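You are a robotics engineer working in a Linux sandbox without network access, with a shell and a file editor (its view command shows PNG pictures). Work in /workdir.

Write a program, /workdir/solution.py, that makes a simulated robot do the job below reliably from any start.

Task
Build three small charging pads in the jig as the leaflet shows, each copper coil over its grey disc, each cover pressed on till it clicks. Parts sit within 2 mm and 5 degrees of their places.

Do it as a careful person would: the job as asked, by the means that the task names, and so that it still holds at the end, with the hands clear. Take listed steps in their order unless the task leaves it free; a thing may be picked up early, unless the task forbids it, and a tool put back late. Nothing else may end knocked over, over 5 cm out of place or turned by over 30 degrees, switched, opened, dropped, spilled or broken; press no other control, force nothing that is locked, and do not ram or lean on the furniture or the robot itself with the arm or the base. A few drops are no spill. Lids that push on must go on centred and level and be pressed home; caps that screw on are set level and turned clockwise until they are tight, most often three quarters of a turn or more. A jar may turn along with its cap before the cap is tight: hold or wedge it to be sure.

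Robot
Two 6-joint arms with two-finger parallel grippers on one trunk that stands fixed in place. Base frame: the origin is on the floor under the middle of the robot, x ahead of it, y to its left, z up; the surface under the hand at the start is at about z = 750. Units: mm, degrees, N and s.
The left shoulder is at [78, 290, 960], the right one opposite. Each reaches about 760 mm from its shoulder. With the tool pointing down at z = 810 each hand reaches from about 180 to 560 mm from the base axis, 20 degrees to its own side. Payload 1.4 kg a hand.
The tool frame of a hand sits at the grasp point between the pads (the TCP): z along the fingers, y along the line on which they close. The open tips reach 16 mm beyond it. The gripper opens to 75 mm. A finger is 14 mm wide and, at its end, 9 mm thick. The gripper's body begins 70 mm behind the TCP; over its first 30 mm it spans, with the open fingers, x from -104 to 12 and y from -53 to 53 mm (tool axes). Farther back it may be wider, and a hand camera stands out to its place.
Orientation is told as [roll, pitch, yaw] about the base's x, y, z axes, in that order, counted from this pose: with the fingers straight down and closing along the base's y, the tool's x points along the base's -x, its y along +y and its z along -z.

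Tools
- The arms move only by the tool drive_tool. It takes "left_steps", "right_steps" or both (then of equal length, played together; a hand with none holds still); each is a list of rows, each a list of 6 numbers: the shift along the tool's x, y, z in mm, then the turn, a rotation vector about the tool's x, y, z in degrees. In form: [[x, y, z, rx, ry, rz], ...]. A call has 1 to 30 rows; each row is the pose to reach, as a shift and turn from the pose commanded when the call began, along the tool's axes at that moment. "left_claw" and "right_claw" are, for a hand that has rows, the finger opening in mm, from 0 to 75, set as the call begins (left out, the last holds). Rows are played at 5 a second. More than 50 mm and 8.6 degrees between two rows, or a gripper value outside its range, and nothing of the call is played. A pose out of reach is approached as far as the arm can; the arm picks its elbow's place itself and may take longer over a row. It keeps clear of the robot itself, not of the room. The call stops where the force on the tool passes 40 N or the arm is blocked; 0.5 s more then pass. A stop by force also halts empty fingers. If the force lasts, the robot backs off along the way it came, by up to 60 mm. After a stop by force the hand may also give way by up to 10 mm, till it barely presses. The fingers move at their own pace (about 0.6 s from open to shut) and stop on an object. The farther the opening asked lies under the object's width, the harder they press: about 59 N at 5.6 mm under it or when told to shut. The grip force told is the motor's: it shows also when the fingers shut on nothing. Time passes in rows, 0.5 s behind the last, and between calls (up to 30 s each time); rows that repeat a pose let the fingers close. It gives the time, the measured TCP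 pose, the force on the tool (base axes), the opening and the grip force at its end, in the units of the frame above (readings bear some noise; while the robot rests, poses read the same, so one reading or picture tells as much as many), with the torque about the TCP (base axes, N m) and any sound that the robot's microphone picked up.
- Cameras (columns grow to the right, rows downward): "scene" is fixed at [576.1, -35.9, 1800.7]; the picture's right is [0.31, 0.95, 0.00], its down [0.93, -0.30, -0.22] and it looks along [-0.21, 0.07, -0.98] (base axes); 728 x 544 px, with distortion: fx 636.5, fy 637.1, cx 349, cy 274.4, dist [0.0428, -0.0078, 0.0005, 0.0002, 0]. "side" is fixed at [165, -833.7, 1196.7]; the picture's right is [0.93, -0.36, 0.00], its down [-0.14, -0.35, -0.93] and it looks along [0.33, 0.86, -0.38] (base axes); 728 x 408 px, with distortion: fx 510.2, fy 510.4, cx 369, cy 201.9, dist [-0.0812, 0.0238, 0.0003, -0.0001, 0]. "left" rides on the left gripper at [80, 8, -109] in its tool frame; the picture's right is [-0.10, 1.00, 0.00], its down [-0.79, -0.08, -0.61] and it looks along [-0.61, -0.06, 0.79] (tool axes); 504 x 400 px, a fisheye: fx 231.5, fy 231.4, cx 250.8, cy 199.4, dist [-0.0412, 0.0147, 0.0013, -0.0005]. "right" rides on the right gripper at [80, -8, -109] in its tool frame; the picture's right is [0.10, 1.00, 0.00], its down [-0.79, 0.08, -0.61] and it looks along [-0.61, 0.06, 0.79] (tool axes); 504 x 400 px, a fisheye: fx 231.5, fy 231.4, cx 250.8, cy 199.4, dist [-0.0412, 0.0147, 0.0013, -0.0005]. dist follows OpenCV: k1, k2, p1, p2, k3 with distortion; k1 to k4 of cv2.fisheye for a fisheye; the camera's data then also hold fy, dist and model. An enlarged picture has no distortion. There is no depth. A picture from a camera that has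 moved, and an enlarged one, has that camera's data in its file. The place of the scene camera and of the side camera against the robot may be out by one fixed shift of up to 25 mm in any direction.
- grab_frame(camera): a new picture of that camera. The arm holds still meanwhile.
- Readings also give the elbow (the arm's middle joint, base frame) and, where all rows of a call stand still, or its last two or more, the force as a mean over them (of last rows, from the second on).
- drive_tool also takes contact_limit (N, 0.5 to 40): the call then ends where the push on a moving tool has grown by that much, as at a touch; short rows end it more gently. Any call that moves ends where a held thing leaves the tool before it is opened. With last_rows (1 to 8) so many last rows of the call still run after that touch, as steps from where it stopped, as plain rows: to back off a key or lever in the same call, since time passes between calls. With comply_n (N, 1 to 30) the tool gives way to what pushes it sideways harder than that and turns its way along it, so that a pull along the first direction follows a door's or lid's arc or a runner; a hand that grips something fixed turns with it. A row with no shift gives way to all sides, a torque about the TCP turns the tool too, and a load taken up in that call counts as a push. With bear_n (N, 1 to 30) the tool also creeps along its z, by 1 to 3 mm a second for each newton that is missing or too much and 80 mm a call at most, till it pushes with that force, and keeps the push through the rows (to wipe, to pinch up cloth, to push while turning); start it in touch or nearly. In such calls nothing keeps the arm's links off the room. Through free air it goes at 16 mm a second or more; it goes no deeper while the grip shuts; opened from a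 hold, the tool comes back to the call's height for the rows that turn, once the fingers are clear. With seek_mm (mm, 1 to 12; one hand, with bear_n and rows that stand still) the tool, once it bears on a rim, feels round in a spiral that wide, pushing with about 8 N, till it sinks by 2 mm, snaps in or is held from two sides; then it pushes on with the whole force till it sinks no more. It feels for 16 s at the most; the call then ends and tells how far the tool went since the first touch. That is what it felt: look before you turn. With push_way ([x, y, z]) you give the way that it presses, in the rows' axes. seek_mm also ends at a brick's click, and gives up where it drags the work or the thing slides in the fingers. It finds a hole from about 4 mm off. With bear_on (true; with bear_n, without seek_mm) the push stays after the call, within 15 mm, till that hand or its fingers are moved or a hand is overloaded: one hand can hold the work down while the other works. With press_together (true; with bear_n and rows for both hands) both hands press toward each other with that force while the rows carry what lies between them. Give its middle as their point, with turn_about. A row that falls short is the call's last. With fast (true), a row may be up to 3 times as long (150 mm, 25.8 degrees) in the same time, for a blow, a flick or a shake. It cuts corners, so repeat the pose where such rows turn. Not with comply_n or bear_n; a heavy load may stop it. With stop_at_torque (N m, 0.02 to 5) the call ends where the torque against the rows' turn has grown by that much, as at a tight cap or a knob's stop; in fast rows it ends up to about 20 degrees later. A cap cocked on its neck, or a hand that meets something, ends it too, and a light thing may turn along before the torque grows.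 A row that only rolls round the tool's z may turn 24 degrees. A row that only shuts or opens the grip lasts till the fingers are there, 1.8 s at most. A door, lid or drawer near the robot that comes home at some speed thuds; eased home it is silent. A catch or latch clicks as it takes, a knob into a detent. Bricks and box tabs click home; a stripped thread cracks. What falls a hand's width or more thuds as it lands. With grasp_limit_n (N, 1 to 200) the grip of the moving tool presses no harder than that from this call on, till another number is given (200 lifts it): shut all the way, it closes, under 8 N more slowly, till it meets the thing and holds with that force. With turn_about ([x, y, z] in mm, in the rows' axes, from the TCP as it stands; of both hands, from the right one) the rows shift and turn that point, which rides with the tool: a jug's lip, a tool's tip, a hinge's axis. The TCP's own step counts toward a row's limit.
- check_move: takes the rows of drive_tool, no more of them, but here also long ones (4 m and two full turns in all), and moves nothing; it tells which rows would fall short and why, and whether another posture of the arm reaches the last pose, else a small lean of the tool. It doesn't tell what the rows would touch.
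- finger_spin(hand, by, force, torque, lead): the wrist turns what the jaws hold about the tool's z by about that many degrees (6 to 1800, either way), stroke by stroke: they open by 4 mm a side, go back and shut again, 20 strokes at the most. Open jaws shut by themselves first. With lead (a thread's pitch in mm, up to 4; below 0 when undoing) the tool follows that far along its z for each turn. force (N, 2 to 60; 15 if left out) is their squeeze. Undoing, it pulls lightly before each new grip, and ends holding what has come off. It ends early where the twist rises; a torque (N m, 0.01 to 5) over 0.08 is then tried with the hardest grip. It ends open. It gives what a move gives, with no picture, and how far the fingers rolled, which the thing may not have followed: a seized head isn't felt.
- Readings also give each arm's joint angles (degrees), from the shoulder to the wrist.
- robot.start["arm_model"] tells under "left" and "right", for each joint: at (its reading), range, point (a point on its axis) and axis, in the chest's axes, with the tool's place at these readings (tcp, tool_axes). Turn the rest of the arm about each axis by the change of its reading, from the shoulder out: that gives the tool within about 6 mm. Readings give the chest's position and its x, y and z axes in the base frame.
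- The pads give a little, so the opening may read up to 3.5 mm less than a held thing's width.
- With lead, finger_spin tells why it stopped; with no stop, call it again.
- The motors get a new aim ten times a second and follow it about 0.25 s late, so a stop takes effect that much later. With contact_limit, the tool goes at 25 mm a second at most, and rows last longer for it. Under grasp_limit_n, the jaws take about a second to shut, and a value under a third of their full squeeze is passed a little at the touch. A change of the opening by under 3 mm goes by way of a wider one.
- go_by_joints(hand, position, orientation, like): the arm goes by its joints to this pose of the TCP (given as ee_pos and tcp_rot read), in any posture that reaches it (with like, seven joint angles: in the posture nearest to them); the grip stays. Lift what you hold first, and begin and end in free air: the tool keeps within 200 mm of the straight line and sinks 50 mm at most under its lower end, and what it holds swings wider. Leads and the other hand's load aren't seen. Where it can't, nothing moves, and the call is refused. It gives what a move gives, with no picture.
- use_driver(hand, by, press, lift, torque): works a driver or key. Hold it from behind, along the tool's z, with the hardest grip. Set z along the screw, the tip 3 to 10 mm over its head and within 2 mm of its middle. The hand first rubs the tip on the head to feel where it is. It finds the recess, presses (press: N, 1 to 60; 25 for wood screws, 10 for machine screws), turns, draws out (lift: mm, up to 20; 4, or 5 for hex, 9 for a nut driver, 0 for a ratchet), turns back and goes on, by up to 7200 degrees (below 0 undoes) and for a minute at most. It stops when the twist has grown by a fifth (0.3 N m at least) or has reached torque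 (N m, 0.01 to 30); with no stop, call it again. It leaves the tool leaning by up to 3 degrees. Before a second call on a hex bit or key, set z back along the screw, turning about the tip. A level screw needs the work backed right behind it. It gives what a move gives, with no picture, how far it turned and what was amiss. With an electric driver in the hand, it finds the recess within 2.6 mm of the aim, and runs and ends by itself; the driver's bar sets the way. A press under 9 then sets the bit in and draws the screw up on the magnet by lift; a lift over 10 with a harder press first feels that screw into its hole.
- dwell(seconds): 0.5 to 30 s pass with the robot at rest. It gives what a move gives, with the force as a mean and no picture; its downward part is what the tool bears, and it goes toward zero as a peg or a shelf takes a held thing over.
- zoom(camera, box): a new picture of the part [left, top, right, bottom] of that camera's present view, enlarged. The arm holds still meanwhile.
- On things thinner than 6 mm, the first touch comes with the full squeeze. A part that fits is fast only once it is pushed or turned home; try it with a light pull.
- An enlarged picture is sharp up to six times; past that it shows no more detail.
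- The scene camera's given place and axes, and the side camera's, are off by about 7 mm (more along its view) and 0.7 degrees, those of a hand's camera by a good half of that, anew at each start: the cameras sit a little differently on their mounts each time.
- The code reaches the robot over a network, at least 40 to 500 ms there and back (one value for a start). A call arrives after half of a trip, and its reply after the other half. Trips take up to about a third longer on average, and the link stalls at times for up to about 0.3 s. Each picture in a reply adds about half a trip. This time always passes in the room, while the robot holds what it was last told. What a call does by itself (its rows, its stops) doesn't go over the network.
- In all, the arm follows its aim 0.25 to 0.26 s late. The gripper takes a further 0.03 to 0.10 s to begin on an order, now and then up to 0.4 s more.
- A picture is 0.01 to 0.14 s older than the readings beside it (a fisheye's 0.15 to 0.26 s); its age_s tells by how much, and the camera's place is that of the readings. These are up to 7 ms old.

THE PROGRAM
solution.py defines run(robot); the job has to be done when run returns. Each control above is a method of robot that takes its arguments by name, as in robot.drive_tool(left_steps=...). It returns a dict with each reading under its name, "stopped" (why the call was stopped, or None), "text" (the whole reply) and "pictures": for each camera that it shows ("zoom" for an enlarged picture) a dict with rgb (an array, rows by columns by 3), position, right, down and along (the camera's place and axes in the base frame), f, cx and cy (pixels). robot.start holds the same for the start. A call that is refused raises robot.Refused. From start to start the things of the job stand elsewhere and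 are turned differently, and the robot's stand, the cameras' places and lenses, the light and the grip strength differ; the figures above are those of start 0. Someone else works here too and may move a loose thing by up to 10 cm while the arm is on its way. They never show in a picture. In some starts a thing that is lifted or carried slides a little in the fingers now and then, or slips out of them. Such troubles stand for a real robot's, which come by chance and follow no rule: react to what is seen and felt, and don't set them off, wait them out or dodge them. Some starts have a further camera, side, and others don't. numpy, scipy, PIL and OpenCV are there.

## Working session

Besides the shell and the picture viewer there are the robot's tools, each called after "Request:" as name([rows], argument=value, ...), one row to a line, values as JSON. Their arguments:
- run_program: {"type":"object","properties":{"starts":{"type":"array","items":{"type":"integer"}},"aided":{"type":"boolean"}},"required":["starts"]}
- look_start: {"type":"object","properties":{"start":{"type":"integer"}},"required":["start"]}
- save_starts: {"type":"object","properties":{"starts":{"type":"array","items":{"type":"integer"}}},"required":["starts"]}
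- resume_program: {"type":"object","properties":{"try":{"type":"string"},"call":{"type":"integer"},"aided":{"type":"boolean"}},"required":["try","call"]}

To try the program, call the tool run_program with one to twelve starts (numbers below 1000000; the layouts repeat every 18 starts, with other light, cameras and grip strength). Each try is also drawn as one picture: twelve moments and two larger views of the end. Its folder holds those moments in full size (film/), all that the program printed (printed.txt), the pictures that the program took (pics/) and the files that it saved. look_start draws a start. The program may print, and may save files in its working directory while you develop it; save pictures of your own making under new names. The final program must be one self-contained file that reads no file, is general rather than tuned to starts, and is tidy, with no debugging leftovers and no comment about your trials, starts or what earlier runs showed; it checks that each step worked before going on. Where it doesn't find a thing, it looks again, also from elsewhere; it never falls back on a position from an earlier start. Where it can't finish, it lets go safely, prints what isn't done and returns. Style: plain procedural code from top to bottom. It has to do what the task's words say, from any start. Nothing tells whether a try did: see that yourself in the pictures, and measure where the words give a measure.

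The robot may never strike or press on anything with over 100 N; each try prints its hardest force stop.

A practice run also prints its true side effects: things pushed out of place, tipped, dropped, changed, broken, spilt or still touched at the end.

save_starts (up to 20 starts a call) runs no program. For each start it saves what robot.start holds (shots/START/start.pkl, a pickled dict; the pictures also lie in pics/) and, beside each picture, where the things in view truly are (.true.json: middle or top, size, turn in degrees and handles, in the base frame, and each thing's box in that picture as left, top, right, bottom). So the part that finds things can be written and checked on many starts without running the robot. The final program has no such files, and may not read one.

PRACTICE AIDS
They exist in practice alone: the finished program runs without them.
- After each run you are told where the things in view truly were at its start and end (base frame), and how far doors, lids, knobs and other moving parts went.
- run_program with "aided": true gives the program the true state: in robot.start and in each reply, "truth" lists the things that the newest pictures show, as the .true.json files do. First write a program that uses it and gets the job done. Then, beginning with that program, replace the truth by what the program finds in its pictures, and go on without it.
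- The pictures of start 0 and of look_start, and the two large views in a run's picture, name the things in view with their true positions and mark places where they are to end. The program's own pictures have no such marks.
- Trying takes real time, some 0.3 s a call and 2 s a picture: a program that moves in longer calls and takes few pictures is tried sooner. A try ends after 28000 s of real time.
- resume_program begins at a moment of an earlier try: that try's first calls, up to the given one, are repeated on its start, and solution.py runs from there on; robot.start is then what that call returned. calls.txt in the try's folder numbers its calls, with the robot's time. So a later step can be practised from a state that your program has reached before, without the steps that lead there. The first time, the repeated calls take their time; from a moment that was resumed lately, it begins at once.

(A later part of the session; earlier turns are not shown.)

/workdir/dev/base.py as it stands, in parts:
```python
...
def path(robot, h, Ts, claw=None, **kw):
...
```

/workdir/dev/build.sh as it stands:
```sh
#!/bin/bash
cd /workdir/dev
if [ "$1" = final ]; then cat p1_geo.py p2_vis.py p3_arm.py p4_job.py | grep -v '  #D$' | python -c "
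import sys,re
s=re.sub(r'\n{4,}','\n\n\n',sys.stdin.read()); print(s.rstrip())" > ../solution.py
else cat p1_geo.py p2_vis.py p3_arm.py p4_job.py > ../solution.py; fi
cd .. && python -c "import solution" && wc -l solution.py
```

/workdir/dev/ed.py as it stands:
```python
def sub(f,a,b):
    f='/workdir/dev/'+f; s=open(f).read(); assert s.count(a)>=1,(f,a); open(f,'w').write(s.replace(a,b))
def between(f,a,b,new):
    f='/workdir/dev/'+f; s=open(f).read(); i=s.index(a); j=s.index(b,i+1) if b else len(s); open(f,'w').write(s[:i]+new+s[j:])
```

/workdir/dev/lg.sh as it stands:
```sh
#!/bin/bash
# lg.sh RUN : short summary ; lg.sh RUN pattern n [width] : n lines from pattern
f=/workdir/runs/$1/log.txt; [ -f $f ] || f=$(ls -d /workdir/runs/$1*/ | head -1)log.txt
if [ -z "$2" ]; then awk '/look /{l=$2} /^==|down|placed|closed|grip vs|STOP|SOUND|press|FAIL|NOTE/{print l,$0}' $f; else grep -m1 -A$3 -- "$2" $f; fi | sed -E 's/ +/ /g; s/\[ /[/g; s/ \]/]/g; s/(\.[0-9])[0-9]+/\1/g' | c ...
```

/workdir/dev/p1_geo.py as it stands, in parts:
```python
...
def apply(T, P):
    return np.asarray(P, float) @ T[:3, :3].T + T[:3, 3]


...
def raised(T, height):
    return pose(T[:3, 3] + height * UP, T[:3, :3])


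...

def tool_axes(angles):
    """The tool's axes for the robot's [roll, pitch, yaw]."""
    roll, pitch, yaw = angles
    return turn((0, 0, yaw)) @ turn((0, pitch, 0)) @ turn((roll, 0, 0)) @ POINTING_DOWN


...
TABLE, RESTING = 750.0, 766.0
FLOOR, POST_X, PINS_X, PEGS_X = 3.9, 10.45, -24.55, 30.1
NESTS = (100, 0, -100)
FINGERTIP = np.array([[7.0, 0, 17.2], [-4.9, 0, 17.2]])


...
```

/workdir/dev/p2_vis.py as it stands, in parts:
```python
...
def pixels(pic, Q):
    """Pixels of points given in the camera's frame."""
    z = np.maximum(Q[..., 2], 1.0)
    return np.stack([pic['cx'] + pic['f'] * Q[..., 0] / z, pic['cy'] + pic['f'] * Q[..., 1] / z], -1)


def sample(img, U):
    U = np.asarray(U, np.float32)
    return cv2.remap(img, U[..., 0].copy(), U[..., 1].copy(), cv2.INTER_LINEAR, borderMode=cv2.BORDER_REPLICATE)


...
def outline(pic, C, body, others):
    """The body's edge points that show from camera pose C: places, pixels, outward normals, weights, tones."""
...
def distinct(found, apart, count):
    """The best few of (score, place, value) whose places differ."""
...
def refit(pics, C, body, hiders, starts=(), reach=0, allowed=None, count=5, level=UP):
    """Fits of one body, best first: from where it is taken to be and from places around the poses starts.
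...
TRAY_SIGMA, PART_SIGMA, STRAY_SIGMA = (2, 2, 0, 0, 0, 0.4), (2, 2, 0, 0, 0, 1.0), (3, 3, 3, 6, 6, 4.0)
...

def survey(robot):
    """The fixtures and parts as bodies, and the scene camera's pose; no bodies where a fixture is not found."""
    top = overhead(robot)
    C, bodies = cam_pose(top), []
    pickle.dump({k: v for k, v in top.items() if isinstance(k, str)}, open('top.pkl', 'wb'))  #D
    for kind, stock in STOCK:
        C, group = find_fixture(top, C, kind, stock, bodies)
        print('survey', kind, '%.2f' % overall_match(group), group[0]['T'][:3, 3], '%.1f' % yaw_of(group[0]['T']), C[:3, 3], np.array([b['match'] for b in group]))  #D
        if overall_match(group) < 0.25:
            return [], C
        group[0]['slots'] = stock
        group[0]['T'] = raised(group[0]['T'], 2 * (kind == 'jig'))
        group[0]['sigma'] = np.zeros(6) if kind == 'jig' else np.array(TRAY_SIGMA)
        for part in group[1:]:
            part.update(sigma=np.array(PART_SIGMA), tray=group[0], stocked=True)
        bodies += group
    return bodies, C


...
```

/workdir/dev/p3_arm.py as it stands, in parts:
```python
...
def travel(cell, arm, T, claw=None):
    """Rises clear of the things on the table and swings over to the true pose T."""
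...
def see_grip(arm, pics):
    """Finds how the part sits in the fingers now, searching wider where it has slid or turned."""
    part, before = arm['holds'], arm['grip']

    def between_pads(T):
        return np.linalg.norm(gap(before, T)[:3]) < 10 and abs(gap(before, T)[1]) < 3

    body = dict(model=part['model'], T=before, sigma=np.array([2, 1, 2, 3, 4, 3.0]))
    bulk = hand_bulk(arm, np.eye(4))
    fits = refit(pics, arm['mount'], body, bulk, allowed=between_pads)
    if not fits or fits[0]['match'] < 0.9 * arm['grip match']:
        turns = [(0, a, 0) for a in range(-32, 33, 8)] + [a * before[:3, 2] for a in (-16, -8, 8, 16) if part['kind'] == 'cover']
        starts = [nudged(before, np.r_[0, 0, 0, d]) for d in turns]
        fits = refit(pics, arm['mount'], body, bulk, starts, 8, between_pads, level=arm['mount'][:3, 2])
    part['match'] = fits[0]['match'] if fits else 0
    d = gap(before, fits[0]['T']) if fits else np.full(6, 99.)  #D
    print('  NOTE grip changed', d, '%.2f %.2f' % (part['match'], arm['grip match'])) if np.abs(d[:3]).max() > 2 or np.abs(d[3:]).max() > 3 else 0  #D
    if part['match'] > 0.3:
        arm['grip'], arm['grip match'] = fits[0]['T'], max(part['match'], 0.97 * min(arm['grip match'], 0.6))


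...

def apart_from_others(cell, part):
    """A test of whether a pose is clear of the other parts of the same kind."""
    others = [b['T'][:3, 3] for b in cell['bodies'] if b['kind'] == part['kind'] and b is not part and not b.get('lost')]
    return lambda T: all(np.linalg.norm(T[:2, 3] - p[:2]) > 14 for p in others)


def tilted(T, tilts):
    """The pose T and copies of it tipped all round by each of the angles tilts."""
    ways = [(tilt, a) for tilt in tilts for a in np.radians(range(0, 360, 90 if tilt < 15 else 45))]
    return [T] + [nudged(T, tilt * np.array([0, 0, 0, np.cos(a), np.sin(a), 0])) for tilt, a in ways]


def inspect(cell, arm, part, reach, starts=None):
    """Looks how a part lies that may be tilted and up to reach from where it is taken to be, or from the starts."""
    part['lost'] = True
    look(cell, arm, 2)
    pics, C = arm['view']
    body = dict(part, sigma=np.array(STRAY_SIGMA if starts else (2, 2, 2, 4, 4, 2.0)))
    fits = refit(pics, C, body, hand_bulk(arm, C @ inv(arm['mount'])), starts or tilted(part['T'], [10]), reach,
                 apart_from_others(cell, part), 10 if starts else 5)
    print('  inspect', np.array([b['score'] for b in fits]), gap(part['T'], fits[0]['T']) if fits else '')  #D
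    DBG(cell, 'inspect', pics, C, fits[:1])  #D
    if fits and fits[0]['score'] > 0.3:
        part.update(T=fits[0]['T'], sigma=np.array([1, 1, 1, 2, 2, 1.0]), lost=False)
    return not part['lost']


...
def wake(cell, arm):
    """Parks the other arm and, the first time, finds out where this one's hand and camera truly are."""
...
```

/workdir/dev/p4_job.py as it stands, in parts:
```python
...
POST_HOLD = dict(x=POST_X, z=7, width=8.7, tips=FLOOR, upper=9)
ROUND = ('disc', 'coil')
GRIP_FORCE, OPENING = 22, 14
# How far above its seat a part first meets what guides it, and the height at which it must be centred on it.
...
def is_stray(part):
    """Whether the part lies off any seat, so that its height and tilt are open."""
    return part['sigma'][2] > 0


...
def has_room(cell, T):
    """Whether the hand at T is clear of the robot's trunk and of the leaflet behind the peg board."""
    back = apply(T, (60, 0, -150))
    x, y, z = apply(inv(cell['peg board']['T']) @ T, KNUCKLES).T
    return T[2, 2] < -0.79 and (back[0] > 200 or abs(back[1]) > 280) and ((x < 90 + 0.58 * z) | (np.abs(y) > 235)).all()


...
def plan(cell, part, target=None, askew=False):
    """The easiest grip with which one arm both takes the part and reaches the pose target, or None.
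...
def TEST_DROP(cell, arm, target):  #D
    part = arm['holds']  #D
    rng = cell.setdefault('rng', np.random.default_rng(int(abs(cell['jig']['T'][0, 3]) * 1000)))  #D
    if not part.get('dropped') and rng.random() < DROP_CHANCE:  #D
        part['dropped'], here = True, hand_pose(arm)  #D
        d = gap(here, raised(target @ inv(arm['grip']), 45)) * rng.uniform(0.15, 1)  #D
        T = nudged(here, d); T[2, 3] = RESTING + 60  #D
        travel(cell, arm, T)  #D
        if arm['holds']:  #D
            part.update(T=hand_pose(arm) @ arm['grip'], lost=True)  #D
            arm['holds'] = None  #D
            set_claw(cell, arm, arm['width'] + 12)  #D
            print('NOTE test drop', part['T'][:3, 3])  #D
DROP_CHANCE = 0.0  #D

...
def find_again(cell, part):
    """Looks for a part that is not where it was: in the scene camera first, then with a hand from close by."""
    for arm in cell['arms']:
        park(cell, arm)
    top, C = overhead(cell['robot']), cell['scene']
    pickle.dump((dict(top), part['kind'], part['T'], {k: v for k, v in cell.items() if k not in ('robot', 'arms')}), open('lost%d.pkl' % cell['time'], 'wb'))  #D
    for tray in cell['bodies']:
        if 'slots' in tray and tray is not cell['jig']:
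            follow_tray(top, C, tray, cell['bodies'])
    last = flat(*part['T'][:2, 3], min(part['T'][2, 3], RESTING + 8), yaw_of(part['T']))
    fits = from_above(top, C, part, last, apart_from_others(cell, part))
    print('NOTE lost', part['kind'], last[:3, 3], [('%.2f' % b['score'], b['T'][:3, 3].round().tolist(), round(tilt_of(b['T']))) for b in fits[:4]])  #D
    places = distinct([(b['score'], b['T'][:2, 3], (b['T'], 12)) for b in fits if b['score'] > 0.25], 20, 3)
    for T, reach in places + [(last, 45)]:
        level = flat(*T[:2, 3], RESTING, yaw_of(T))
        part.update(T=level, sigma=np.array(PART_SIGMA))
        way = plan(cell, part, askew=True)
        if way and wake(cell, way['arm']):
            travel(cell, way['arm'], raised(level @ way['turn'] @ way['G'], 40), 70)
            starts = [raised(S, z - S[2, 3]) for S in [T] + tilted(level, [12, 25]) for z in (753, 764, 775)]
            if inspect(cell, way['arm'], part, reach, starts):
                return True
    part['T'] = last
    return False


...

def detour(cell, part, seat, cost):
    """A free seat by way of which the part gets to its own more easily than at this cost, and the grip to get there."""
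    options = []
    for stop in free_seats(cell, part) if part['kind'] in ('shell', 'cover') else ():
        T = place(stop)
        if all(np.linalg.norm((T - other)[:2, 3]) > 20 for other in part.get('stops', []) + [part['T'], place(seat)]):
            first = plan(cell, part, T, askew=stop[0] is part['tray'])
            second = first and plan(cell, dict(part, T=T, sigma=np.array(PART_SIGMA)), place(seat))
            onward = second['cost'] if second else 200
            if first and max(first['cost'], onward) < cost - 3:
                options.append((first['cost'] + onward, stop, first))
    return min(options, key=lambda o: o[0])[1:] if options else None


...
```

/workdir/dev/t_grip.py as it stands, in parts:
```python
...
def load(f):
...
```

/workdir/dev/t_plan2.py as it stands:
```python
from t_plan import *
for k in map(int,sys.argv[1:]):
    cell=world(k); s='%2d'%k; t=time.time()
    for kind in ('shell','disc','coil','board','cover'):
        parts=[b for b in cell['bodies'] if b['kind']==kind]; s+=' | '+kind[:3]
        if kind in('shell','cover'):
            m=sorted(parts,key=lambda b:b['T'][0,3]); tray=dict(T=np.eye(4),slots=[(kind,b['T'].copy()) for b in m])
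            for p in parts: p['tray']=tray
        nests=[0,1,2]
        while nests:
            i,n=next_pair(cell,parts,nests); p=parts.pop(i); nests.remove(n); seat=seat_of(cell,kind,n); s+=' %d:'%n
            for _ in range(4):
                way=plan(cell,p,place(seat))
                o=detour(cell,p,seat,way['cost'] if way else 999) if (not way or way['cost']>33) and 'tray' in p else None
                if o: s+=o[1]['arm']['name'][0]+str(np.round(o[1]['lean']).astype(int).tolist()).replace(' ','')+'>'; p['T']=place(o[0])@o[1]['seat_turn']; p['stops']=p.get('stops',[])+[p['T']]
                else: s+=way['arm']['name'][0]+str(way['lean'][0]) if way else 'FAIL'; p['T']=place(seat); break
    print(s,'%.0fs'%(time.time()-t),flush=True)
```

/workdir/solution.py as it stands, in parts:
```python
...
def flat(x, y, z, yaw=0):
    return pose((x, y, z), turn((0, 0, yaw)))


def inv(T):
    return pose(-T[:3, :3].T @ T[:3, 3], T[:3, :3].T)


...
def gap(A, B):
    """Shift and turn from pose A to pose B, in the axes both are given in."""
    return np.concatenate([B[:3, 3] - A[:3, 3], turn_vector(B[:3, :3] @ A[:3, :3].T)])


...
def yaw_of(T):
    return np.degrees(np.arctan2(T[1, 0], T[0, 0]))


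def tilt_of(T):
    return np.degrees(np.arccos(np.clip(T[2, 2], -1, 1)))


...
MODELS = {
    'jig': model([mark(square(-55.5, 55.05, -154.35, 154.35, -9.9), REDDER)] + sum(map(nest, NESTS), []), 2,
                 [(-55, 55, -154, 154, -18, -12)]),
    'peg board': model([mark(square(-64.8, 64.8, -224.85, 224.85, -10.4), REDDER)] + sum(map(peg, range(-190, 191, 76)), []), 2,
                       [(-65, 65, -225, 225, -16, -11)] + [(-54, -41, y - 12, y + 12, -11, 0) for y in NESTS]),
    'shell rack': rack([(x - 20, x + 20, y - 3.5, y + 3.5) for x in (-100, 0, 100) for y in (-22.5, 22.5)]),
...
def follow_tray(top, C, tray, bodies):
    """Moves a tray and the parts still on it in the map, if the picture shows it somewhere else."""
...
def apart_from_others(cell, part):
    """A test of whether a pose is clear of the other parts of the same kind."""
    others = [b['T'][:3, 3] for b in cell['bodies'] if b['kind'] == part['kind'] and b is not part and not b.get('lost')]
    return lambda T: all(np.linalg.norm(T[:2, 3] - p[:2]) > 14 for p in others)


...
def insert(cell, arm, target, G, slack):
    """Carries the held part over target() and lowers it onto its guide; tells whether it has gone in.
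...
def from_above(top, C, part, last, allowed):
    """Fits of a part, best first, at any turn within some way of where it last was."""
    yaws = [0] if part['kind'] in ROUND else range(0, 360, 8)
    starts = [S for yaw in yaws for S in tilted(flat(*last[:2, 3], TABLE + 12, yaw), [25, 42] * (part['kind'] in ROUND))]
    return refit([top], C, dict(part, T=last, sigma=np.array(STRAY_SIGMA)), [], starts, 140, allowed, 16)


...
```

```bash
cd /workdir/dev; python - <<'E'
from ed import *
sub('p4_job.py',"    return part['sigma'][2] > 0\n","    return bool(part['sigma'][2] > 0)\n")
sub('p4_job.py',"x < 90 + 0.58 * z","x < 84 + 0.58 * z")
E
./build.sh; export OMP_NUM_THREADS=1; (python t_plan2.py 0 1 2 3 4 5 6 7 8 > /tmp/a.txt 2>&1 & python t_plan2.py 9 10 11 12 13 14 15 16 17 > /tmp/b.txt 2>&1; wait); cat /tmp/a.txt /tmp/b.txt
```

```text
1534 solution.py
 0 | she 2:l5 1:l0 0:l0 | dis 1:l15 2:l10 0:l5 | coi 0:r15 2:r10 1:r5 | boa 1:r0 0:l0 2:r0 | cov 1:r0 2:r0 0:r0 1s
 1 | she 2:l30 1:l0 0:l0 | dis 0:l25 1:l20 2:l15 | coi 2:r30 1:r20 0:r15 | boa 0:l15 1:r5 2:l5 | cov 0:r15 1:r0 2:r[0,5,-4]>r0 4s
 2 | she 2:l10 0:l0 1:l[20,-90,0]>l0 | dis 0:l25 1:l20 2:l15 | coi 2:r25 1:r20 0:r15 | boa 0:l15 2:r5 1:l5 | cov 0:r15 1:r0 2:r[0,4,-3]>r0 4s
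 3 | she 2:l10 0:l0 1:l[15,-90,0]>l0 | dis 2:l25 1:l20 0:l15 | coi 0:r30 1:r25 2:r20 | boa 1:l15 2:r10 0:l5 | cov 0:r20 1:r0 2:r[0,19,-16]>r0 4s
 4 | she 2:l0 1:l0 0:l0 | dis 2:l10 1:l10 0:l5 | coi 0:r10 1:r10 2:r10 | boa 0:l0 2:r0 1:l0 | cov 2:r0 1:r0 0:r0 1s
 5 | she 2:l20 1:l0 0:l0 | dis 0:r20 2:l15 1:l10 | coi 2:r15 1:r10 0:r5 | boa 2:r0 1:l0 0:r0 | cov 1:r0 0:r0 2:r[0,5,-4]>r0 3s
 6 | she 2:l20 1:l0 0:l0 | dis 2:r20 0:l15 1:l10 | coi 2:r15 1:r5 0:r5 | boa 2:r0 1:l0 0:r0 | cov 1:r0 2:r0 0:r0 2s
 7 | she 2:l20 0:l0 1:l[20,-90,0]>l0 | dis 2:l30 1:l25 0:l20 | coi 0:r25 1:r20 2:r15 | boa 1:r15 0:l5 2:r5 | cov 0:r10 2:r0 1:r0 3s
 8 | she 2:l10 1:l0 0:l0 | dis 0:l25 1:l20 2:l15 | coi 2:r30 1:r25 0:r20 | boa 0:l15 1:r10 2:l5 | cov 0:r25 2:r0 1:r0 3s
 9 | she 2:l20 1:l0 0:l0 | dis 2:r20 0:l15 1:l10 | coi 1:r10 0:r10 2:r5 | boa 0:l0 1:r0 2:r0 | cov 2:r0 1:r0 0:r0 2s
10 | she 1:l0 0:l0 2:l[20,-90,0]>l0 | dis 0:l20 1:l10 2:l10 | coi 1:r20 2:r10 0:r5 | boa 1:l5 2:l0 0:r0 | cov 0:r5 2:r0 1:r0 2s
11 | she 2:l0 1:l0 0:l0 | dis 0:l10 1:l5 2:l5 | coi 2:r20 0:l15 1:r15 | boa 1:r10 0:l0 2:l0 | cov 0:l25 1:r5 2:r0 3s
12 | she 2:l0 1:l0 0:l0 | dis 0:l10 1:l10 2:l5 | coi 0:l20 2:r15 1:r5 | boa 2:r0 0:l0 1:l0 | cov 0:r20 2:r0 1:r0 3s
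13 | she 2:l[0,0,0]>r0 1:l5 0:l[25,-90,0]>l0 | dis 0:r30 2:l25 1:l20 | coi 2:r25 1:r20 0:r15 | boa 1:l15 2:r10 0:r0 | cov 2:r30 1:r0 0:r0 3s
14 | she 2:l0 1:l0 0:l0 | dis 2:l10 1:l5 0:l5 | coi 0:l20 1:r15 2:r10 | boa 2:l0 1:r0 0:l0 | cov 0:r15 1:r0 2:r[0,-11,9]>r0 3s
15 | she 2:l25 1:l0 0:l0 | dis 2:r15 0:l15 1:l10 | coi 2:r10 1:r5 0:r5 | boa 1:l0 2:r0 0:r0 | cov 2:r0 1:r0 0:r0 2s
16 | she 2:l[0,0,0]>r0 1:l10 0:l[20,-90,0]>l0 | dis 0:r30 2:l30 1:l20 | coi 2:r25 1:r20 0:r15 | boa 1:l15 2:r10 0:r0 | cov 2:r0 1:r0 0:r0 3s
17 | she 2:l25 1:l0 0:l0 | dis 2:r20 0:l15 1:l10 | coi 1:r15 2:r5 0:r5 | boa 1:l0 2:r0 0:r0 | cov 2:r0 1:r0 0:r0 2s
```

```bash
cd /workdir/dev; python - <<'E'
from ed import *
sub('p3_arm.py',"""        turns = [(0, a, 0) for a in range(-32, 33, 8)] + [a * before[:3, 2] for a in (-16, -8, 8, 16) if part['kind'] == 'cover']
""","""        turns = [(0, a, 0) for a in range(-32, 33, 8)]
        if part['kind'] == 'cover':
            square_up = np.degrees(np.cross(before[:3, 1], (0, np.sign(before[1, 1]), 0)))
            turns += [square_up * (a, 0, b) for a in (0, 0.5, 1) for b in (0, 0.5, 1)]
""")
E
./build.sh; cat > t_sg.py <<'E'
# replay see_grip over stored looks: t_sg.py RUN first last
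import sys,glob; sys.path.insert(0,'..')
import solution as S
from solution import *
print=say; S.print=lambda *a:None
run=sorted(glob.glob(f'../runs/{sys.argv[1]}*'),key=len)[0]; arm=None
for n in range(int(sys.argv[2]),int(sys.argv[3])+1):
    L=pickle.load(open(f'{run}/look{n:03d}.pkl','rb')); B=L['bodies']
    if not(B[-1].get('held') and B[-1]['model']): arm=None; continue
    pics=[dict(v['pic'],rgb=cv2.imdecode(v['jpg'],1)) for v in L['views']]
    hand=B[-2]['T']; w=np.linalg.norm(B[-4]['T'][:3,3]-B[-3]['T'][:3,3])-.34
    if arm is None: arm={'holds':dict(kind=B[-1]['model'],model=MODELS[B[-1]['model']]),'grip':inv(hand)@B[-1]['T'],'grip match':1.0,'mount':inv(hand)@L['C'],'width':w}; g0=arm['grip']
    t=time.time(); see_grip(arm,pics); print(n,B[-1]['model'],'%.2f'%arm['holds']['match'],gap(g0,arm['grip']),'%.1fs'%(time.time()-t))
E
export OMP_NUM_THREADS=1; python t_sg.py 019_start1 80 88; python t_sg.py 019_start6 75 81;  python t_sg.py 019_start14 82 87; python t_sg.py 019_start7 93 102; python t_sg.py 019_start1 34 38
```

```text
1537 solution.py
80 disc 0.55 [-0.08 -0.    0.12 -0.05 -0.05 -0.1 ] 0.6s
81 disc 0.57 [ 0.07  0.   -0.05  0.05  0.05 -0.04] 0.1s
82 disc 0.52 [ 0.03  0.02  0.    0.08  0.06 -0.16] 0.1s
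83 disc 0.49 [-0.07 -0.01  0.18  0.01  0.02 -0.1 ] 0.5s
84 disc 0.51 [ 0.49  0.02 -0.73 -0.01  0.36 -0.14] 0.1s
85 disc 0.51 [ 0.37  0.01 -0.55 -0.    0.21  0.01] 0.1s
86 disc 0.44 [ 0.22 -0.01 -0.42  0.13  0.12 -0.01] 0.4s
87 disc 0.43 [ 0.15 -0.01 -0.33  0.06  0.01 -0.1 ] 0.6s
88 disc 0.38 [-0.92  0.15  1.36  0.69 -0.3  -0.54] 0.5s
75 disc 0.49 [-0.01  0.    0.01  0.15  0.    0.49] 0.6s
76 disc 0.49 [ 0.05 -0.03 -0.11  0.17  0.13  0.58] 0.5s
77 disc 0.48 [ 0.36 -0.05 -0.54  0.32  0.47  0.92] 0.5s
78 disc 0.52 [ 0.29 -0.06 -0.47  0.41  0.42  1.17] 0.1s
79 disc 0.48 [ 0.85 -0.05 -1.02  0.84 12.84  1.2 ] 0.5s
80 disc 0.49 [ 0.89 -0.06 -1.59  0.53 12.8   1.53] 0.1s
81 disc 0.48 [ 0.85 -0.04 -1.67  0.66 14.08  1.57] 0.1s
82 coil 0.41 [-0.14  0.    0.23  0.02 -0.08 -0.  ] 0.5s
83 coil 0.42 [ 0.04 -0.02 -0.08  0.09  0.2  -0.16] 0.5s
84 coil 0.42 [-0.21  0.01  0.39 -0.17 -0.2  -0.24] 0.5s
85 coil 0.41 [-0.11  0.08  0.46 -0.08 -0.69 -0.46] 0.6s
86 coil 0.43 [ 0.02 -0.11  0.32 -0.43 -1.21 -0.48] 0.5s
87 coil 0.43 [-0.03 -0.14  0.31 -0.53 -0.76 -0.56] 0.5s
93 disc 0.51 [-0.05 -0.    0.09 -0.08 -0.04 -0.25] 0.6s
94 disc 0.48 [-0.1  -0.01  0.17 -0.14 -0.04 -0.08] 0.6s
95 disc 0.50 [ 0.56  0.04 -0.9  -0.14  0.79 -0.02] 0.4s
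96 disc 0.53 [ 0.21 -0.01 -0.37 -0.21  0.47 -0.19] 0.1s
97 disc 0.52 [ 0.4  -0.02 -0.66 -0.21  0.84  0.23] 0.1s
98 disc 0.51 [ 0.29 -0.04 -0.42 -0.11  1.22  0.43] 0.1s
99 disc 0.52 [ 0.58  0.01 -0.85 -0.07  3.86  0.24] 0.1s
100 disc 0.52 [ 0.5  -0.   -0.7  -0.12  4.    0.11] 0.1s
101 disc 0.52 [ 0.52 -0.03 -0.7  -0.1   5.01  0.02] 0.1s
102 disc 0.52 [ 0.52 -0.03 -0.7  -0.18  5.12 -0.15] 0.1s
34 shell 0.59 [-0.01  0.   -0.01 -0.   -0.04 -0.  ] 0.8s
35 shell 0.65 [ 1.05  0.02  3.81 -1.92 -1.13 -0.14] 0.1s
36 shell 0.63 [ 0.91  0.02  3.34 -2.33 -0.93  0.  ] 0.1s
37 shell 0.60 [ 0.95  0.04  3.3  -2.37 -1.17 -0.02] 0.1s
38 shell 0.62 [ 0.94  0.03  3.31 -2.39 -0.88  0.01] 0.1s
```

```bash
cd /workdir/dev; cat > t_lost.py <<'E'
import sys,glob; sys.path.insert(0,'..')
import solution as S
from solution import *
print=say; S.print=say
for f in sys.argv[1:]:
    R=pickle.load(open(f,'rb')); top,kind,T=R[:3]
    cell=R[3] if len(R)>3 else pickle.load(open(f.replace('lost','cp_'),'rb'))
    for b in cell['bodies']:
        if b['kind']=='rack': b['kind']=b['slots'][0][0]+' rack'
        b['model']=MODELS[b['kind']]; b.setdefault('stocked',abs(b['T'][2,3]-766)<.01 and not b.get('lost') and np.linalg.norm((b['T']-cell['jig']['T'])[0,3])>40)
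    part=[b for b in cell['bodies'] if b.get('lost') and b['kind']==kind][-1]; t=time.time()
    for tray in cell['bodies']:
        if 'slots' in tray and tray['kind']!='jig': follow_tray(top,cell['scene'],tray,cell['bodies'])
    t1=time.time()
    last=flat(*T[:2,3],774,yaw_of(T))
    fits=from_above(top,cell['scene'],part,last,apart_from_others(cell,part))
    print(f,kind,last[:3,3],'%.1f %.1f'%(t1-t,time.time()-t1))
    for b in fits[:6]: print('   %.2f'%b['score'],b['T'][:3,3],'yaw %.0f tilt %.0f'%(yaw_of(b['T']),tilt_of(b['T'])))
E
OMP_NUM_THREADS=1 python t_lost.py ../runs/019*/lost*.pkl
```

```text
  tray peg board 0.44 [ 1.22 -0.74  0.   -0.    0.    0.07]
  tray cover rack 0.63 [ 0.62 -1.88  0.    0.    0.   -0.29]
  tray shell rack 0.71 [-0.01  1.02  0.   -0.   -0.    0.14]
../runs/019_start1/lost619.pkl disc [ 427.27 -118.21  774.  ] 5.4 2.0
   0.42 [ 418.44 -117.58  761.32] yaw 1 tilt 17
   0.42 [ 418.04 -117.71  761.29] yaw -0 tilt 18
   0.42 [ 417.9  -117.53  761.19] yaw -2 tilt 20
   0.42 [ 418.47 -117.39  761.18] yaw -0 tilt 16
   0.41 [ 418.29 -117.16  761.53] yaw -1 tilt 16
   0.41 [ 417.93 -117.37  760.97] yaw -0 tilt 20
  tray peg board 0.55 [ 0.   -0.1   0.    0.    0.    0.05]
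  tray cover rack 0.74 [-0.04 -0.2   0.    0.    0.    0.  ]
  tray shell rack 0.58 [-0.49 -0.26  0.    0.    0.    0.04]
../runs/019_start3/lost69.pkl shell [422.45 237.74 774.  ] 7.3 3.2
   0.46 [425.4  252.23 760.62] yaw 41 tilt 7
   0.46 [425.39 252.24 760.57] yaw 41 tilt 7
   0.33 [425.39 252.23 760.98] yaw -139 tilt 8
   0.32 [425.38 252.22 760.92] yaw -139 tilt 8
   0.27 [413.36 144.43 760.54] yaw -1 tilt 20
   0.26 [413.71 144.54 761.88] yaw -1 tilt 20
  tray peg board 0.48 [ 0.22 -0.85  0.   -0.   -0.   -0.02]
  tray cover rack 0.57 [ 0.36 -0.02  0.    0.    0.   -0.55]
  tray shell rack 0.80 [-0.13  0.43  0.   -0.   -0.   -0.33]
../runs/019_start6/lost1080.pkl disc [ 533.58 -112.67  774.  ] 6.2 1.9
   0.36 [ 523.19 -236.52  761.64] yaw 1 tilt 34
   0.35 [526.12 -84.18 760.77] yaw -4 tilt 29
   0.35 [525.76 -84.2  760.84] yaw -0 tilt 32
   0.34 [ 524.96 -235.66  761.21] yaw -3 tilt 27
   0.34 [ 525.55 -160.07  761.26] yaw -4 tilt 28
   0.34 [527.79 -81.85 762.15] yaw 0 tilt 19
  tray peg board 0.48 [ 0.76  0.07  0.   -0.   -0.    0.01]
  tray cover rack 0.62 [ 2.63 -3.32  0.   -0.   -0.    0.57]
  tray shell rack 0.78 [ 0.71  0.53  0.   -0.   -0.    0.08]
../runs/019_start7/lost763.pkl disc [510.41 -31.66 774.  ] 4.3 2.1
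   0.48 [467.44 -24.88 762.12] yaw 0 tilt 35
   0.29 [594.44 -46.42 761.63] yaw -0 tilt 4
   0.28 [ 595.11 -122.51  762.11] yaw 0 tilt 4
   0.27 [505.29  93.97 761.38] yaw -1 tilt 46
   0.27 [ 594.84 -124.23  761.72] yaw 16 tilt 58
   0.27 [ 598.17 -123.02  763.32] yaw -3 tilt 50
```

```bash
cd /workdir/dev; cat ../runs/019*/log.txt | awk '/^==/{k=$2} /inspect/{a[k]=a[k]" "$2} END{for(k in a)print k,a[k]}'; python - <<'E'
from ed import *
sub('p2_vis.py','def survey(','''def colours(top, C, part):
    """The colours that the picture shows within the part's outline."""
    P = part['model']['P'][::3] * (0.72, 0.72, 1)
    return np.log(sample(top['rgb'], pixels(top, apply(inv(C) @ part['T'], P))[None])[0] + 25.0)


def from_above(top, C, part, allowed):
    """Places at any turn, within some way of where the part last was, that show its shape and colour, best first."""
    yaws, tilts = ([0], [25, 42]) if part['kind'] in ROUND else (range(0, 360, 8), [])
    starts = [S for yaw in yaws for S in tilted(flat(*part['T'][:2, 3], TABLE + 12, yaw), tilts)]

    def likeness(T):
        return np.exp(-(np.median(np.abs(colours(top, C, dict(part, T=T)) - part['colours']), axis=0).max() / 0.6) ** 2)

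    fits = refit([top], C, dict(part, sigma=np.array(STRAY_SIGMA)), [], starts, 150, lambda T: allowed(T) and likeness(T) > 0.3, 16)
    found = [(b['score'] * likeness(b['T']), b['T'][:2, 3], b['T']) for b in fits]
    print('  above', [('%.2f %.2f' % (b['score'], likeness(b['T'])), b['T'][:2, 3].round().tolist(), round(tilt_of(b['T']))) for b in distinct([(f[0], f[1], b) for f, b in zip(found, fits)], 20, 4)])  #D
    return distinct([f for f in found if f[0] > 0.17], 20, 3)


def survey(''')
sub('p2_vis.py',"tray=group[0], stocked=True)","tray=group[0], stocked=True, colours=colours(top, C, part))")
s=open('p3_arm.py').read(); i=s.index('def tilted('); j=s.index('def inspect('); t=s[i:j]; open('p3_arm.py','w').write(s[:i]+s[j:])
sub('p1_geo.py','def tool_axes(',t+'def tool_axes(')
sub('p4_job.py',"ROUND = ('disc', 'coil')\n","")
sub('p1_geo.py',"NESTS = (100, 0, -100)\n","NESTS = (100, 0, -100)\nROUND = ('disc', 'coil')\n")
between('p3_arm.py','def apart_from_others','def inspect','''def apart_from_others(cell, part):
    """A test of whether a pose is clear of the other parts that could be taken for this one."""
    others = [b['T'][:2, 3] for b in cell['bodies']
              if b is not part and not b.get('lost') and (b['kind'] == part['kind'] or b.get('stocked'))]
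    return lambda T: np.linalg.norm(T[:2, 3] - np.reshape(others, (-1, 2)), axis=1).min(initial=99) > 14


''')
sub('p3_arm.py',"fits[0]['score'] > 0.3:","fits[0]['score'] > (0.35 if starts else 0.3):")
between('p4_job.py',"    last = flat(*part['T'][:2, 3], min(","def detour(",'''    last = part['T'] = flat(*part['T'][:2, 3], RESTING, yaw_of(part['T']))
    print('NOTE lost', part['kind'], last[:3, 3])  #D
    for T in from_above(top, C, part, apart_from_others(cell, part)) + [last]:
        level = flat(*T[:2, 3], RESTING, yaw_of(T))
        part.update(T=level, sigma=np.array(PART_SIGMA))
        way = plan(cell, part, askew=True)
        if way and wake(cell, way['arm']):
            travel(cell, way['arm'], raised(level @ way['turn'] @ way['G'], 40), 70)
            starts = [raised(S, z - S[2, 3]) for S in [T] + tilted(level, [12, 25]) for z in (753, 764, 775)]
            if inspect(cell, way['arm'], part, 45 if T is last else 12, starts):
                print('NOTE found', part['T'][:3, 3], 'yaw %.0f tilt %.0f' % (yaw_of(part['T']), tilt_of(part['T'])))  #D
                return True
    return False


''')
s=open('t_lost.py').read()
s=s.replace("    last=flat(*T[:2,3],774,yaw_of(T))\n    fits=from_above(top,cell['scene'],part,last,apart_from_others(cell,part))","""    last=part['T']=flat(*T[:2,3],766,yaw_of(T))
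    if 'start6' in f and '019' in f: part['T']=flat(380,-80,766)
    if 'colours' not in part:
        t0=pickle.load(open(f[:f.rindex('/')]+'/top.pkl','rb')); part['colours']=colours(t0,cell['scene'],dict(part,T=part['tray']['T']@[s for k,s in part['tray']['slots'] if k==kind][0]))
    fits=from_above(top,cell['scene'],part,apart_from_others(cell,part))""")
s=s[:s.index("    for b in fits[:6]")]
open('t_lost.py','w').write(s)
E
./build.sh; OMP_NUM_THREADS=1 python t_lost.py ../runs/019*/lost*.pkl | grep -v tray
```

```text
board  0.57 0.55
shell  0.59 0.58 0.62 0.52 0.53 0.53 0.51 0.53 0.52 0.53 0.57 0.54 0.53 0.57
fetch  0.54 0.58 0.61 0.61 0.61 0.62
disc  0.47 0.46 0.45 0.44 0.47 0.45 0.45 0.41
coil  0.54 0.55
1549 solution.py
  above [('0.42 0.92', [418.0, -118.0], 17), ('0.19 0.82', [505.0, -120.0], 50), ('0.18 0.85', [375.0, -28.0], 26), ('0.17 0.56', [368.0, -134.0], 48)]
../runs/019_start1/lost619.pkl disc [ 427.27 -118.21  766.  ] 6.4 2.5
  above [('0.49 1.00', [426.0, 252.0], 7), ('0.22 0.96', [493.0, 373.0], 5), ('0.18 0.88', [441.0, 266.0], 8), ('0.19 0.70', [276.0, 233.0], 2)]
../runs/019_start3/lost69.pkl shell [422.45 237.74 766.  ] 8.0 3.0
  above [('0.61 0.90', [335.0, -106.0], 18), ('0.28 0.45', [388.0, 47.0], 46), ('0.28 0.45', [389.0, -155.0], 45), ('0.28 0.43', [389.0, -56.0], 46)]
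../runs/019_start6/lost1080.pkl disc [ 533.58 -112.67  766.  ] 5.1 2.2
  above [('0.48 0.84', [467.0, -25.0], 35), ('0.26 0.70', [508.0, -124.0], 44), ('0.26 0.64', [506.0, 76.0], 43), ('0.30 0.54', [361.0, -129.0], 50)]
../runs/019_start7/lost763.pkl disc [510.41 -31.66 766.  ] 4.5 2.1
```

```bash
cd /workdir/dev; python - <<'E'
from ed import *
sub('p2_vis.py',"f[0] > 0.17]","f[0] > 0.2]")
sub('p4_job.py',"rng.random() < DROP_CHANCE:","rng.random() < DROP_CHANCE * (cell['jig']['T'][0, 3] < 375):")
sub('p4_job.py',"DROP_CHANCE = 0.0","DROP_CHANCE = 0.4")
E
./build.sh
```

```text
1549 solution.py
```

Request:
run_program(starts=[2,3,13,16,0,9], aided=true)

```text
start 2: the program ran to its end; ended at 1555 s after 829 calls; force stops 0; side effects: none; picture: runs/020_start2/film.png
truly, at the start (base frame, mm): bottom shell middle [405.0, 317.0, 771.0], turned 3.0 degrees; ferrite disc middle [578.0, 193.0, 767.0], turned -90.0 degrees; copper coil middle [579.0, -35.0, 767.0], turned -90.0 degrees; circuit board middle [501.0, 103.0, 768.0], turned -90.0 degrees; bottom shell middle [505.0, 322.0, 771.0], turned 3.0 degrees; ferrite disc middle [578.0, 117.0, 767.0], turned -90.0 degrees; copper coil middle [579.0, -111.0, 767.0], turned -90.0 degrees; circuit board middle [501.0, 3.0, 768.0], turned -90.0 degrees; bottom shell middle [605.0, 327.0, 771.0], turned 3.0 degrees; ferrite disc middle [578.0, 41.0, 767.0], turned -90.0 degrees; copper coil middle [579.0, -187.0, 767.0], turned -90.0 degrees; circuit board middle [502.0, -97.0, 768.0], turned -90.0 degrees; top cover middle [399.0, -314.0, 771.0], turned 3.0 degrees; top cover middle [498.0, -308.0, 771.0], turned 3.0 degrees; top cover middle [598.0, -303.0, 771.0], turned 3.0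 degrees; post cap middle [375.0, 445.0, 757.0], turned -90.0 degrees
truly, at the end (base frame, mm): bottom shell middle [400.0, -110.0, 773.0], turned -90.0 degrees; ferrite disc middle [417.0, 90.0, 773.0], turned -78.0 degrees; copper coil middle [416.0, -10.0, 775.0], turned -126.0 degrees; circuit board middle [381.0, 90.0, 774.0], turned -90.0 degrees; bottom shell middle [400.0, 90.0, 773.0], turned -90.0 degrees; ferrite disc middle [416.0, -10.0, 773.0], turned -70.0 degrees; copper coil middle [416.0, -110.0, 775.0], turned -103.0 degrees; circuit board middle [381.0, -10.0, 774.0], turned -90.0 degrees; bottom shell middle [400.0, -10.0, 773.0], turned -90.0 degrees; ferrite disc middle [416.0, -110.0, 773.0], turned -57.0 degrees; copper coil middle [417.0, 90.0, 775.0], turned -101.0 degrees; circuit board middle [381.0, -110.0, 774.0], turned -90.0 degrees; top cover middle [406.0, 90.0, 776.0], turned -90.0 degrees; top cover middle [406.0, -10.0, 776.0], turned -90.0 degrees; top cover middle [406.0, -110.0, 776.0], turned -90.0 degrees; post cap middle [375.0, 445.0, 757.0], turned -90.0 degrees
[5, 5, 5] 2 1555.4

start 3: the program ran to its end; ended at 3697 s after 1897 calls; force stops 0; side effects: none; picture: runs/020_start3/film.png
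truly, at the start (base frame, mm): bottom shell middle [383.0, 365.0, 771.0], turned 5.0 degrees; ferrite disc middle [587.0, 216.0, 767.0], turned -89.0 degrees; copper coil middle [591.0, -12.0, 767.0], turned -89.0 degrees; circuit board middle [512.0, 125.0, 768.0], turned -89.0 degrees; bottom shell middle [482.0, 374.0, 771.0], turned 5.0 degrees; ferrite disc middle [588.0, 140.0, 767.0], turned -89.0 degrees; copper coil middle [592.0, -88.0, 767.0], turned -89.0 degrees; circuit board middle [513.0, 25.0, 768.0], turned -89.0 degrees; bottom shell middle [582.0, 382.0, 771.0], turned 5.0 degrees; ferrite disc middle [590.0, 64.0, 767.0], turned -89.0 degrees; copper coil middle [593.0, -164.0, 767.0], turned -89.0 degrees; circuit board middle [515.0, -75.0, 768.0], turned -89.0 degrees; top cover middle [461.0, -283.0, 771.0], turned 3.0 degrees; top cover middle [561.0, -279.0, 771.0], turned 3.0 degrees; top cover middle [660.0, -274.0, 771.0], turned 3.0 degrees; shell board middle [482.0, 380.0, 758.0], turned -85.0 degrees
truly, at the end (base frame, mm): bottom shell middle [400.0, -60.0, 773.0], turned -90.0 degrees; ferrite disc middle [417.0, 140.0, 773.0], turned -81.0 degrees; copper coil middle [416.0, -60.0, 775.0], turned -122.0 degrees; circuit board middle [382.0, 140.0, 774.0], turned -90.0 degrees; bottom shell middle [400.0, 140.0, 773.0], turned -90.0 degrees; ferrite disc middle [417.0, 39.0, 773.0], turned -73.0 degrees; copper coil middle [417.0, 140.0, 775.0], turned -71.0 degrees; circuit board middle [382.0, 39.0, 774.0], turned -89.0 degrees; bottom shell middle [400.0, 40.0, 773.0], turned -90.0 degrees; ferrite disc middle [416.0, -60.0, 773.0], turned -55.0 degrees; copper coil middle [417.0, 39.0, 775.0], turned -102.0 degrees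; circuit board middle [381.0, -60.0, 774.0], turned -90.0 degrees; top cover middle [409.0, 140.0, 777.0], turned -90.0 degrees; top cover middle [406.0, 40.0, 776.0], turned 90.0 degrees; top cover middle [680.0, -272.0, 768.0], turned 43.0 degrees; post cap middle [375.0, 495.0, 757.0], turned -90.0 degrees
[4, 5, 4] 1 3697.0

start 13: the program ran to its end; ended at 1390 s after 687 calls; force stops 0; side effects: none; picture: runs/020_start13/film.png
truly, at the start (base frame, mm): bottom shell middle [440.0, 278.0, 771.0], turned -10.0 degrees; ferrite disc middle [590.0, 130.0, 767.0], turned -90.0 degrees; copper coil middle [590.0, -98.0, 767.0], turned -90.0 degrees; circuit board middle [513.0, 40.0, 768.0], turned -90.0 degrees; bottom shell middle [539.0, 260.0, 771.0], turned -10.0 degrees; ferrite disc middle [590.0, 54.0, 767.0], turned -90.0 degrees; copper coil middle [590.0, -174.0, 767.0], turned -90.0 degrees; circuit board middle [513.0, -60.0, 768.0], turned -90.0 degrees; bottom shell middle [637.0, 241.0, 771.0], turned -10.0 degrees; ferrite disc middle [590.0, -22.0, 767.0], turned -90.0 degrees; copper coil middle [590.0, -250.0, 767.0], turned -90.0 degrees; circuit board middle [513.0, -160.0, 768.0], turned -90.0 degrees; top cover middle [386.0, -384.0, 771.0], turned 1.0 degrees; top cover middle [486.0, -382.0, 771.0], turned 1.0 degrees; top cover middle [586.0, -381.0, 771.0], turned 1.0 degrees; post cap middle [375.0, 395.0, 757.0], turned -90.0 degrees
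truly, at the end (base frame, mm): bottom shell middle [400.0, -60.0, 773.0], turned -90.0 degrees; ferrite disc middle [416.0, 40.0, 773.0], turned -78.0 degrees; copper coil middle [417.0, -159.0, 775.0], turned -102.0 degrees; circuit board middle [381.0, 41.0, 774.0], turned -90.0 degrees; bottom shell middle [400.0, -159.0, 773.0], turned -90.0 degrees; ferrite disc middle [416.0, -59.0, 773.0], turned -65.0 degrees; copper coil middle [416.0, -60.0, 775.0], turned -103.0 degrees; circuit board middle [382.0, -60.0, 774.0], turned -90.0 degrees; bottom shell middle [400.0, 41.0, 773.0], turned -90.0 degrees; ferrite disc middle [417.0, -159.0, 773.0], turned -123.0 degrees; copper coil middle [416.0, 41.0, 775.0], turned -99.0 degrees; circuit board middle [382.0, -159.0, 774.0], turned -90.0 degrees; top cover middle [406.0, 41.0, 776.0], turned -90.0 degrees; top cover middle [406.0, -60.0, 776.0], turned -90.0 degrees; top cover middle [406.0, -159.0, 776.0], turned 90.0 degrees; post cap middle [375.0, 395.0, 757.0], turned -90.0 degrees
[5, 5, 5] 3 1389.8

start 16: the program ran to its end; ended at 1508 s after 830 calls; force stops 0; side effects: none; picture: runs/020_start16/film.png
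truly, at the start (base frame, mm): bottom shell middle [417.0, 228.0, 771.0], turned 1.0 degrees; ferrite disc middle [594.0, 122.0, 767.0], turned -90.0 degrees; copper coil middle [594.0, -106.0, 767.0], turned -90.0 degrees; circuit board middle [517.0, 32.0, 768.0], turned -90.0 degrees; bottom shell middle [517.0, 229.0, 771.0], turned 1.0 degrees; ferrite disc middle [594.0, 46.0, 767.0], turned -90.0 degrees; copper coil middle [594.0, -182.0, 767.0], turned -90.0 degrees; circuit board middle [517.0, -68.0, 768.0], turned -90.0 degrees; bottom shell middle [617.0, 230.0, 771.0], turned 1.0 degrees; ferrite disc middle [594.0, -30.0, 767.0], turned -90.0 degrees; copper coil middle [594.0, -258.0, 767.0], turned -90.0 degrees; circuit board middle [517.0, -168.0, 768.0], turned -90.0 degrees; top cover middle [373.0, -380.0, 771.0], turned 1.0 degrees; top cover middle [473.0, -378.0, 771.0], turned 1.0 degrees; top cover middle [573.0, -376.0, 771.0], turned 1.0 degrees; shell board middle [517.0, 235.0, 758.0], turned -89.0 degrees
truly, at the end (base frame, mm): bottom shell middle [400.0, -160.0, 773.0], turned -90.0 degrees; ferrite disc middle [416.0, 41.0, 773.0], turned -78.0 degrees; copper coil middle [417.0, -60.0, 775.0], turned -122.0 degrees; circuit board middle [382.0, 40.0, 774.0], turned -90.0 degrees; bottom shell middle [400.0, -60.0, 773.0], turned -90.0 degrees; ferrite disc middle [417.0, -59.0, 773.0], turned -67.0 degrees; copper coil middle [417.0, -160.0, 775.0], turned -101.0 degrees; circuit board middle [381.0, -60.0, 774.0], turned -90.0 degrees; bottom shell middle [400.0, 40.0, 773.0], turned -90.0 degrees; ferrite disc middle [417.0, -160.0, 773.0], turned -124.0 degrees; copper coil middle [416.0, 41.0, 775.0], turned -101.0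 degrees; circuit board middle [382.0, -160.0, 774.0], turned -90.0 degrees; top cover middle [406.0, 40.0, 776.0], turned -90.0 degrees; top cover middle [406.0, -60.0, 776.0], turned -90.0 degrees; top cover middle [406.0, -160.0, 776.0], turned -91.0 degrees; post cap middle [375.0, 395.0, 757.0], turned -90.0 degrees
[5, 5, 5] 3 1508.2

start 0: the program ran to its end; ended at 3698 s after 2169 calls; force stops 0; side effects: none; picture: runs/020_start0/film.png
truly, at the start (base frame, mm): bottom shell middle [365.0, 333.0, 771.0], turned -4.0 degrees; ferrite disc middle [526.0, 177.0, 767.0], turned -90.0 degrees; copper coil middle [528.0, -51.0, 767.0], turned -90.0 degrees; circuit board middle [450.0, 86.0, 768.0], turned -90.0 degrees; bottom shell middle [465.0, 326.0, 771.0], turned -4.0 degrees; ferrite disc middle [527.0, 101.0, 767.0], turned -90.0 degrees; copper coil middle [529.0, -127.0, 767.0], turned -90.0 degrees; circuit board middle [451.0, -14.0, 768.0], turned -90.0 degrees; bottom shell middle [565.0, 320.0, 771.0], turned -4.0 degrees; ferrite disc middle [527.0, 25.0, 767.0], turned -90.0 degrees; copper coil middle [529.0, -203.0, 767.0], turned -90.0 degrees; circuit board middle [452.0, -114.0, 768.0], turned -90.0 degrees; top cover middle [364.0, -322.0, 771.0], turned -4.0 degrees; top cover middle [463.0, -329.0, 771.0], turned -4.0 degrees; top cover middle [563.0, -336.0, 771.0], turned -4.0 degrees; peg board middle [498.0, -14.0, 761.0], turned -90.0 degrees
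truly, at the end (base frame, mm): bottom shell middle [350.0, -110.0, 773.0], turned -90.0 degrees; ferrite disc middle [366.0, 89.0, 773.0], turned -80.0 degrees; copper coil middle [366.0, -110.0, 775.0], turned -16.0 degrees; circuit board middle [421.0, 93.0, 751.0], turned -90.0 degrees; bottom shell middle [350.0, 90.0, 773.0], turned -90.0 degrees; ferrite disc middle [366.0, -9.0, 773.0], turned -64.0 degrees; copper coil middle [366.0, -10.0, 775.0], turned 101.0 degrees; circuit board middle [331.0, -10.0, 774.0], turned -89.0 degrees; bottom shell middle [350.0, -10.0, 773.0], turned -90.0 degrees; ferrite disc middle [366.0, -110.0, 773.0], turned -59.0 degrees; copper coil middle [366.0, 89.0, 775.0], turned -102.0 degrees; circuit board middle [422.0, -109.0, 751.0], turned -88.0 degrees; top cover middle [356.0, -10.0, 776.0], turned -90.0 degrees; top cover middle [463.0, -329.0, 771.0], turned -4.0 degrees; top cover middle [563.0, -336.0, 771.0], turned -4.0 degrees; post cap middle [325.0, 445.0, 757.0], turned -90.0 degrees
[3, 5, 3] 1 3698.2

start 9: the program ran to its end; ended at 1749 s after 1007 calls; force stops 0; side effects: none; picture: runs/020_start9/film.png
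truly, at the start (base frame, mm): bottom shell middle [360.0, 282.0, 771.0], turned 2.0 degrees; ferrite disc middle [532.0, 129.0, 767.0], turned -89.0 degrees; copper coil middle [534.0, -99.0, 767.0], turned -89.0 degrees; circuit board middle [455.0, 39.0, 768.0], turned -89.0 degrees; bottom shell middle [460.0, 286.0, 771.0], turned 2.0 degrees; ferrite disc middle [532.0, 53.0, 767.0], turned -89.0 degrees; copper coil middle [534.0, -175.0, 767.0], turned -89.0 degrees; circuit board middle [456.0, -61.0, 768.0], turned -89.0 degrees; bottom shell middle [560.0, 289.0, 771.0], turned 2.0 degrees; ferrite disc middle [533.0, -23.0, 767.0], turned -89.0 degrees; copper coil middle [535.0, -251.0, 767.0], turned -89.0 degrees; circuit board middle [457.0, -161.0, 768.0], turned -89.0 degrees; top cover middle [310.0, -370.0, 771.0], turned 0.0 degrees; top cover middle [410.0, -370.0, 771.0], turned 0.0 degrees; top cover middle [510.0, -371.0, 771.0], turned 0.0 degrees; post cap middle [325.0, 395.0, 757.0], turned -90.0 degrees
truly, at the end (base frame, mm): bottom shell middle [350.0, -160.0, 773.0], turned -90.0 degrees; ferrite disc middle [403.0, 51.0, 777.0], turned -78.0 degrees; copper coil middle [367.0, -160.0, 775.0], turned -114.0 degrees; circuit board middle [369.0, 56.0, 779.0], turned -98.0 degrees; bottom shell middle [387.0, 54.0, 777.0], turned -98.0 degrees; ferrite disc middle [366.0, -60.0, 773.0], turned -59.0 degrees; copper coil middle [366.0, -60.0, 775.0], turned -102.0 degrees; circuit board middle [331.0, -60.0, 774.0], turned -90.0 degrees; bottom shell middle [350.0, -60.0, 773.0], turned -90.0 degrees; ferrite disc middle [367.0, -160.0, 773.0], turned -122.0 degrees; copper coil middle [403.0, 52.0, 779.0], turned -105.0 degrees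; circuit board middle [331.0, -160.0, 774.0], turned -90.0 degrees; top cover middle [393.0, 53.0, 780.0], turned -97.0 degrees; top cover middle [356.0, -160.0, 776.0], turned -90.0 degrees; top cover middle [356.0, -60.0, 776.0], turned -90.0 degrees; post cap middle [325.0, 395.0, 757.0], turned -90.0 degrees
[5, 5, 5] 3 1748.5
```

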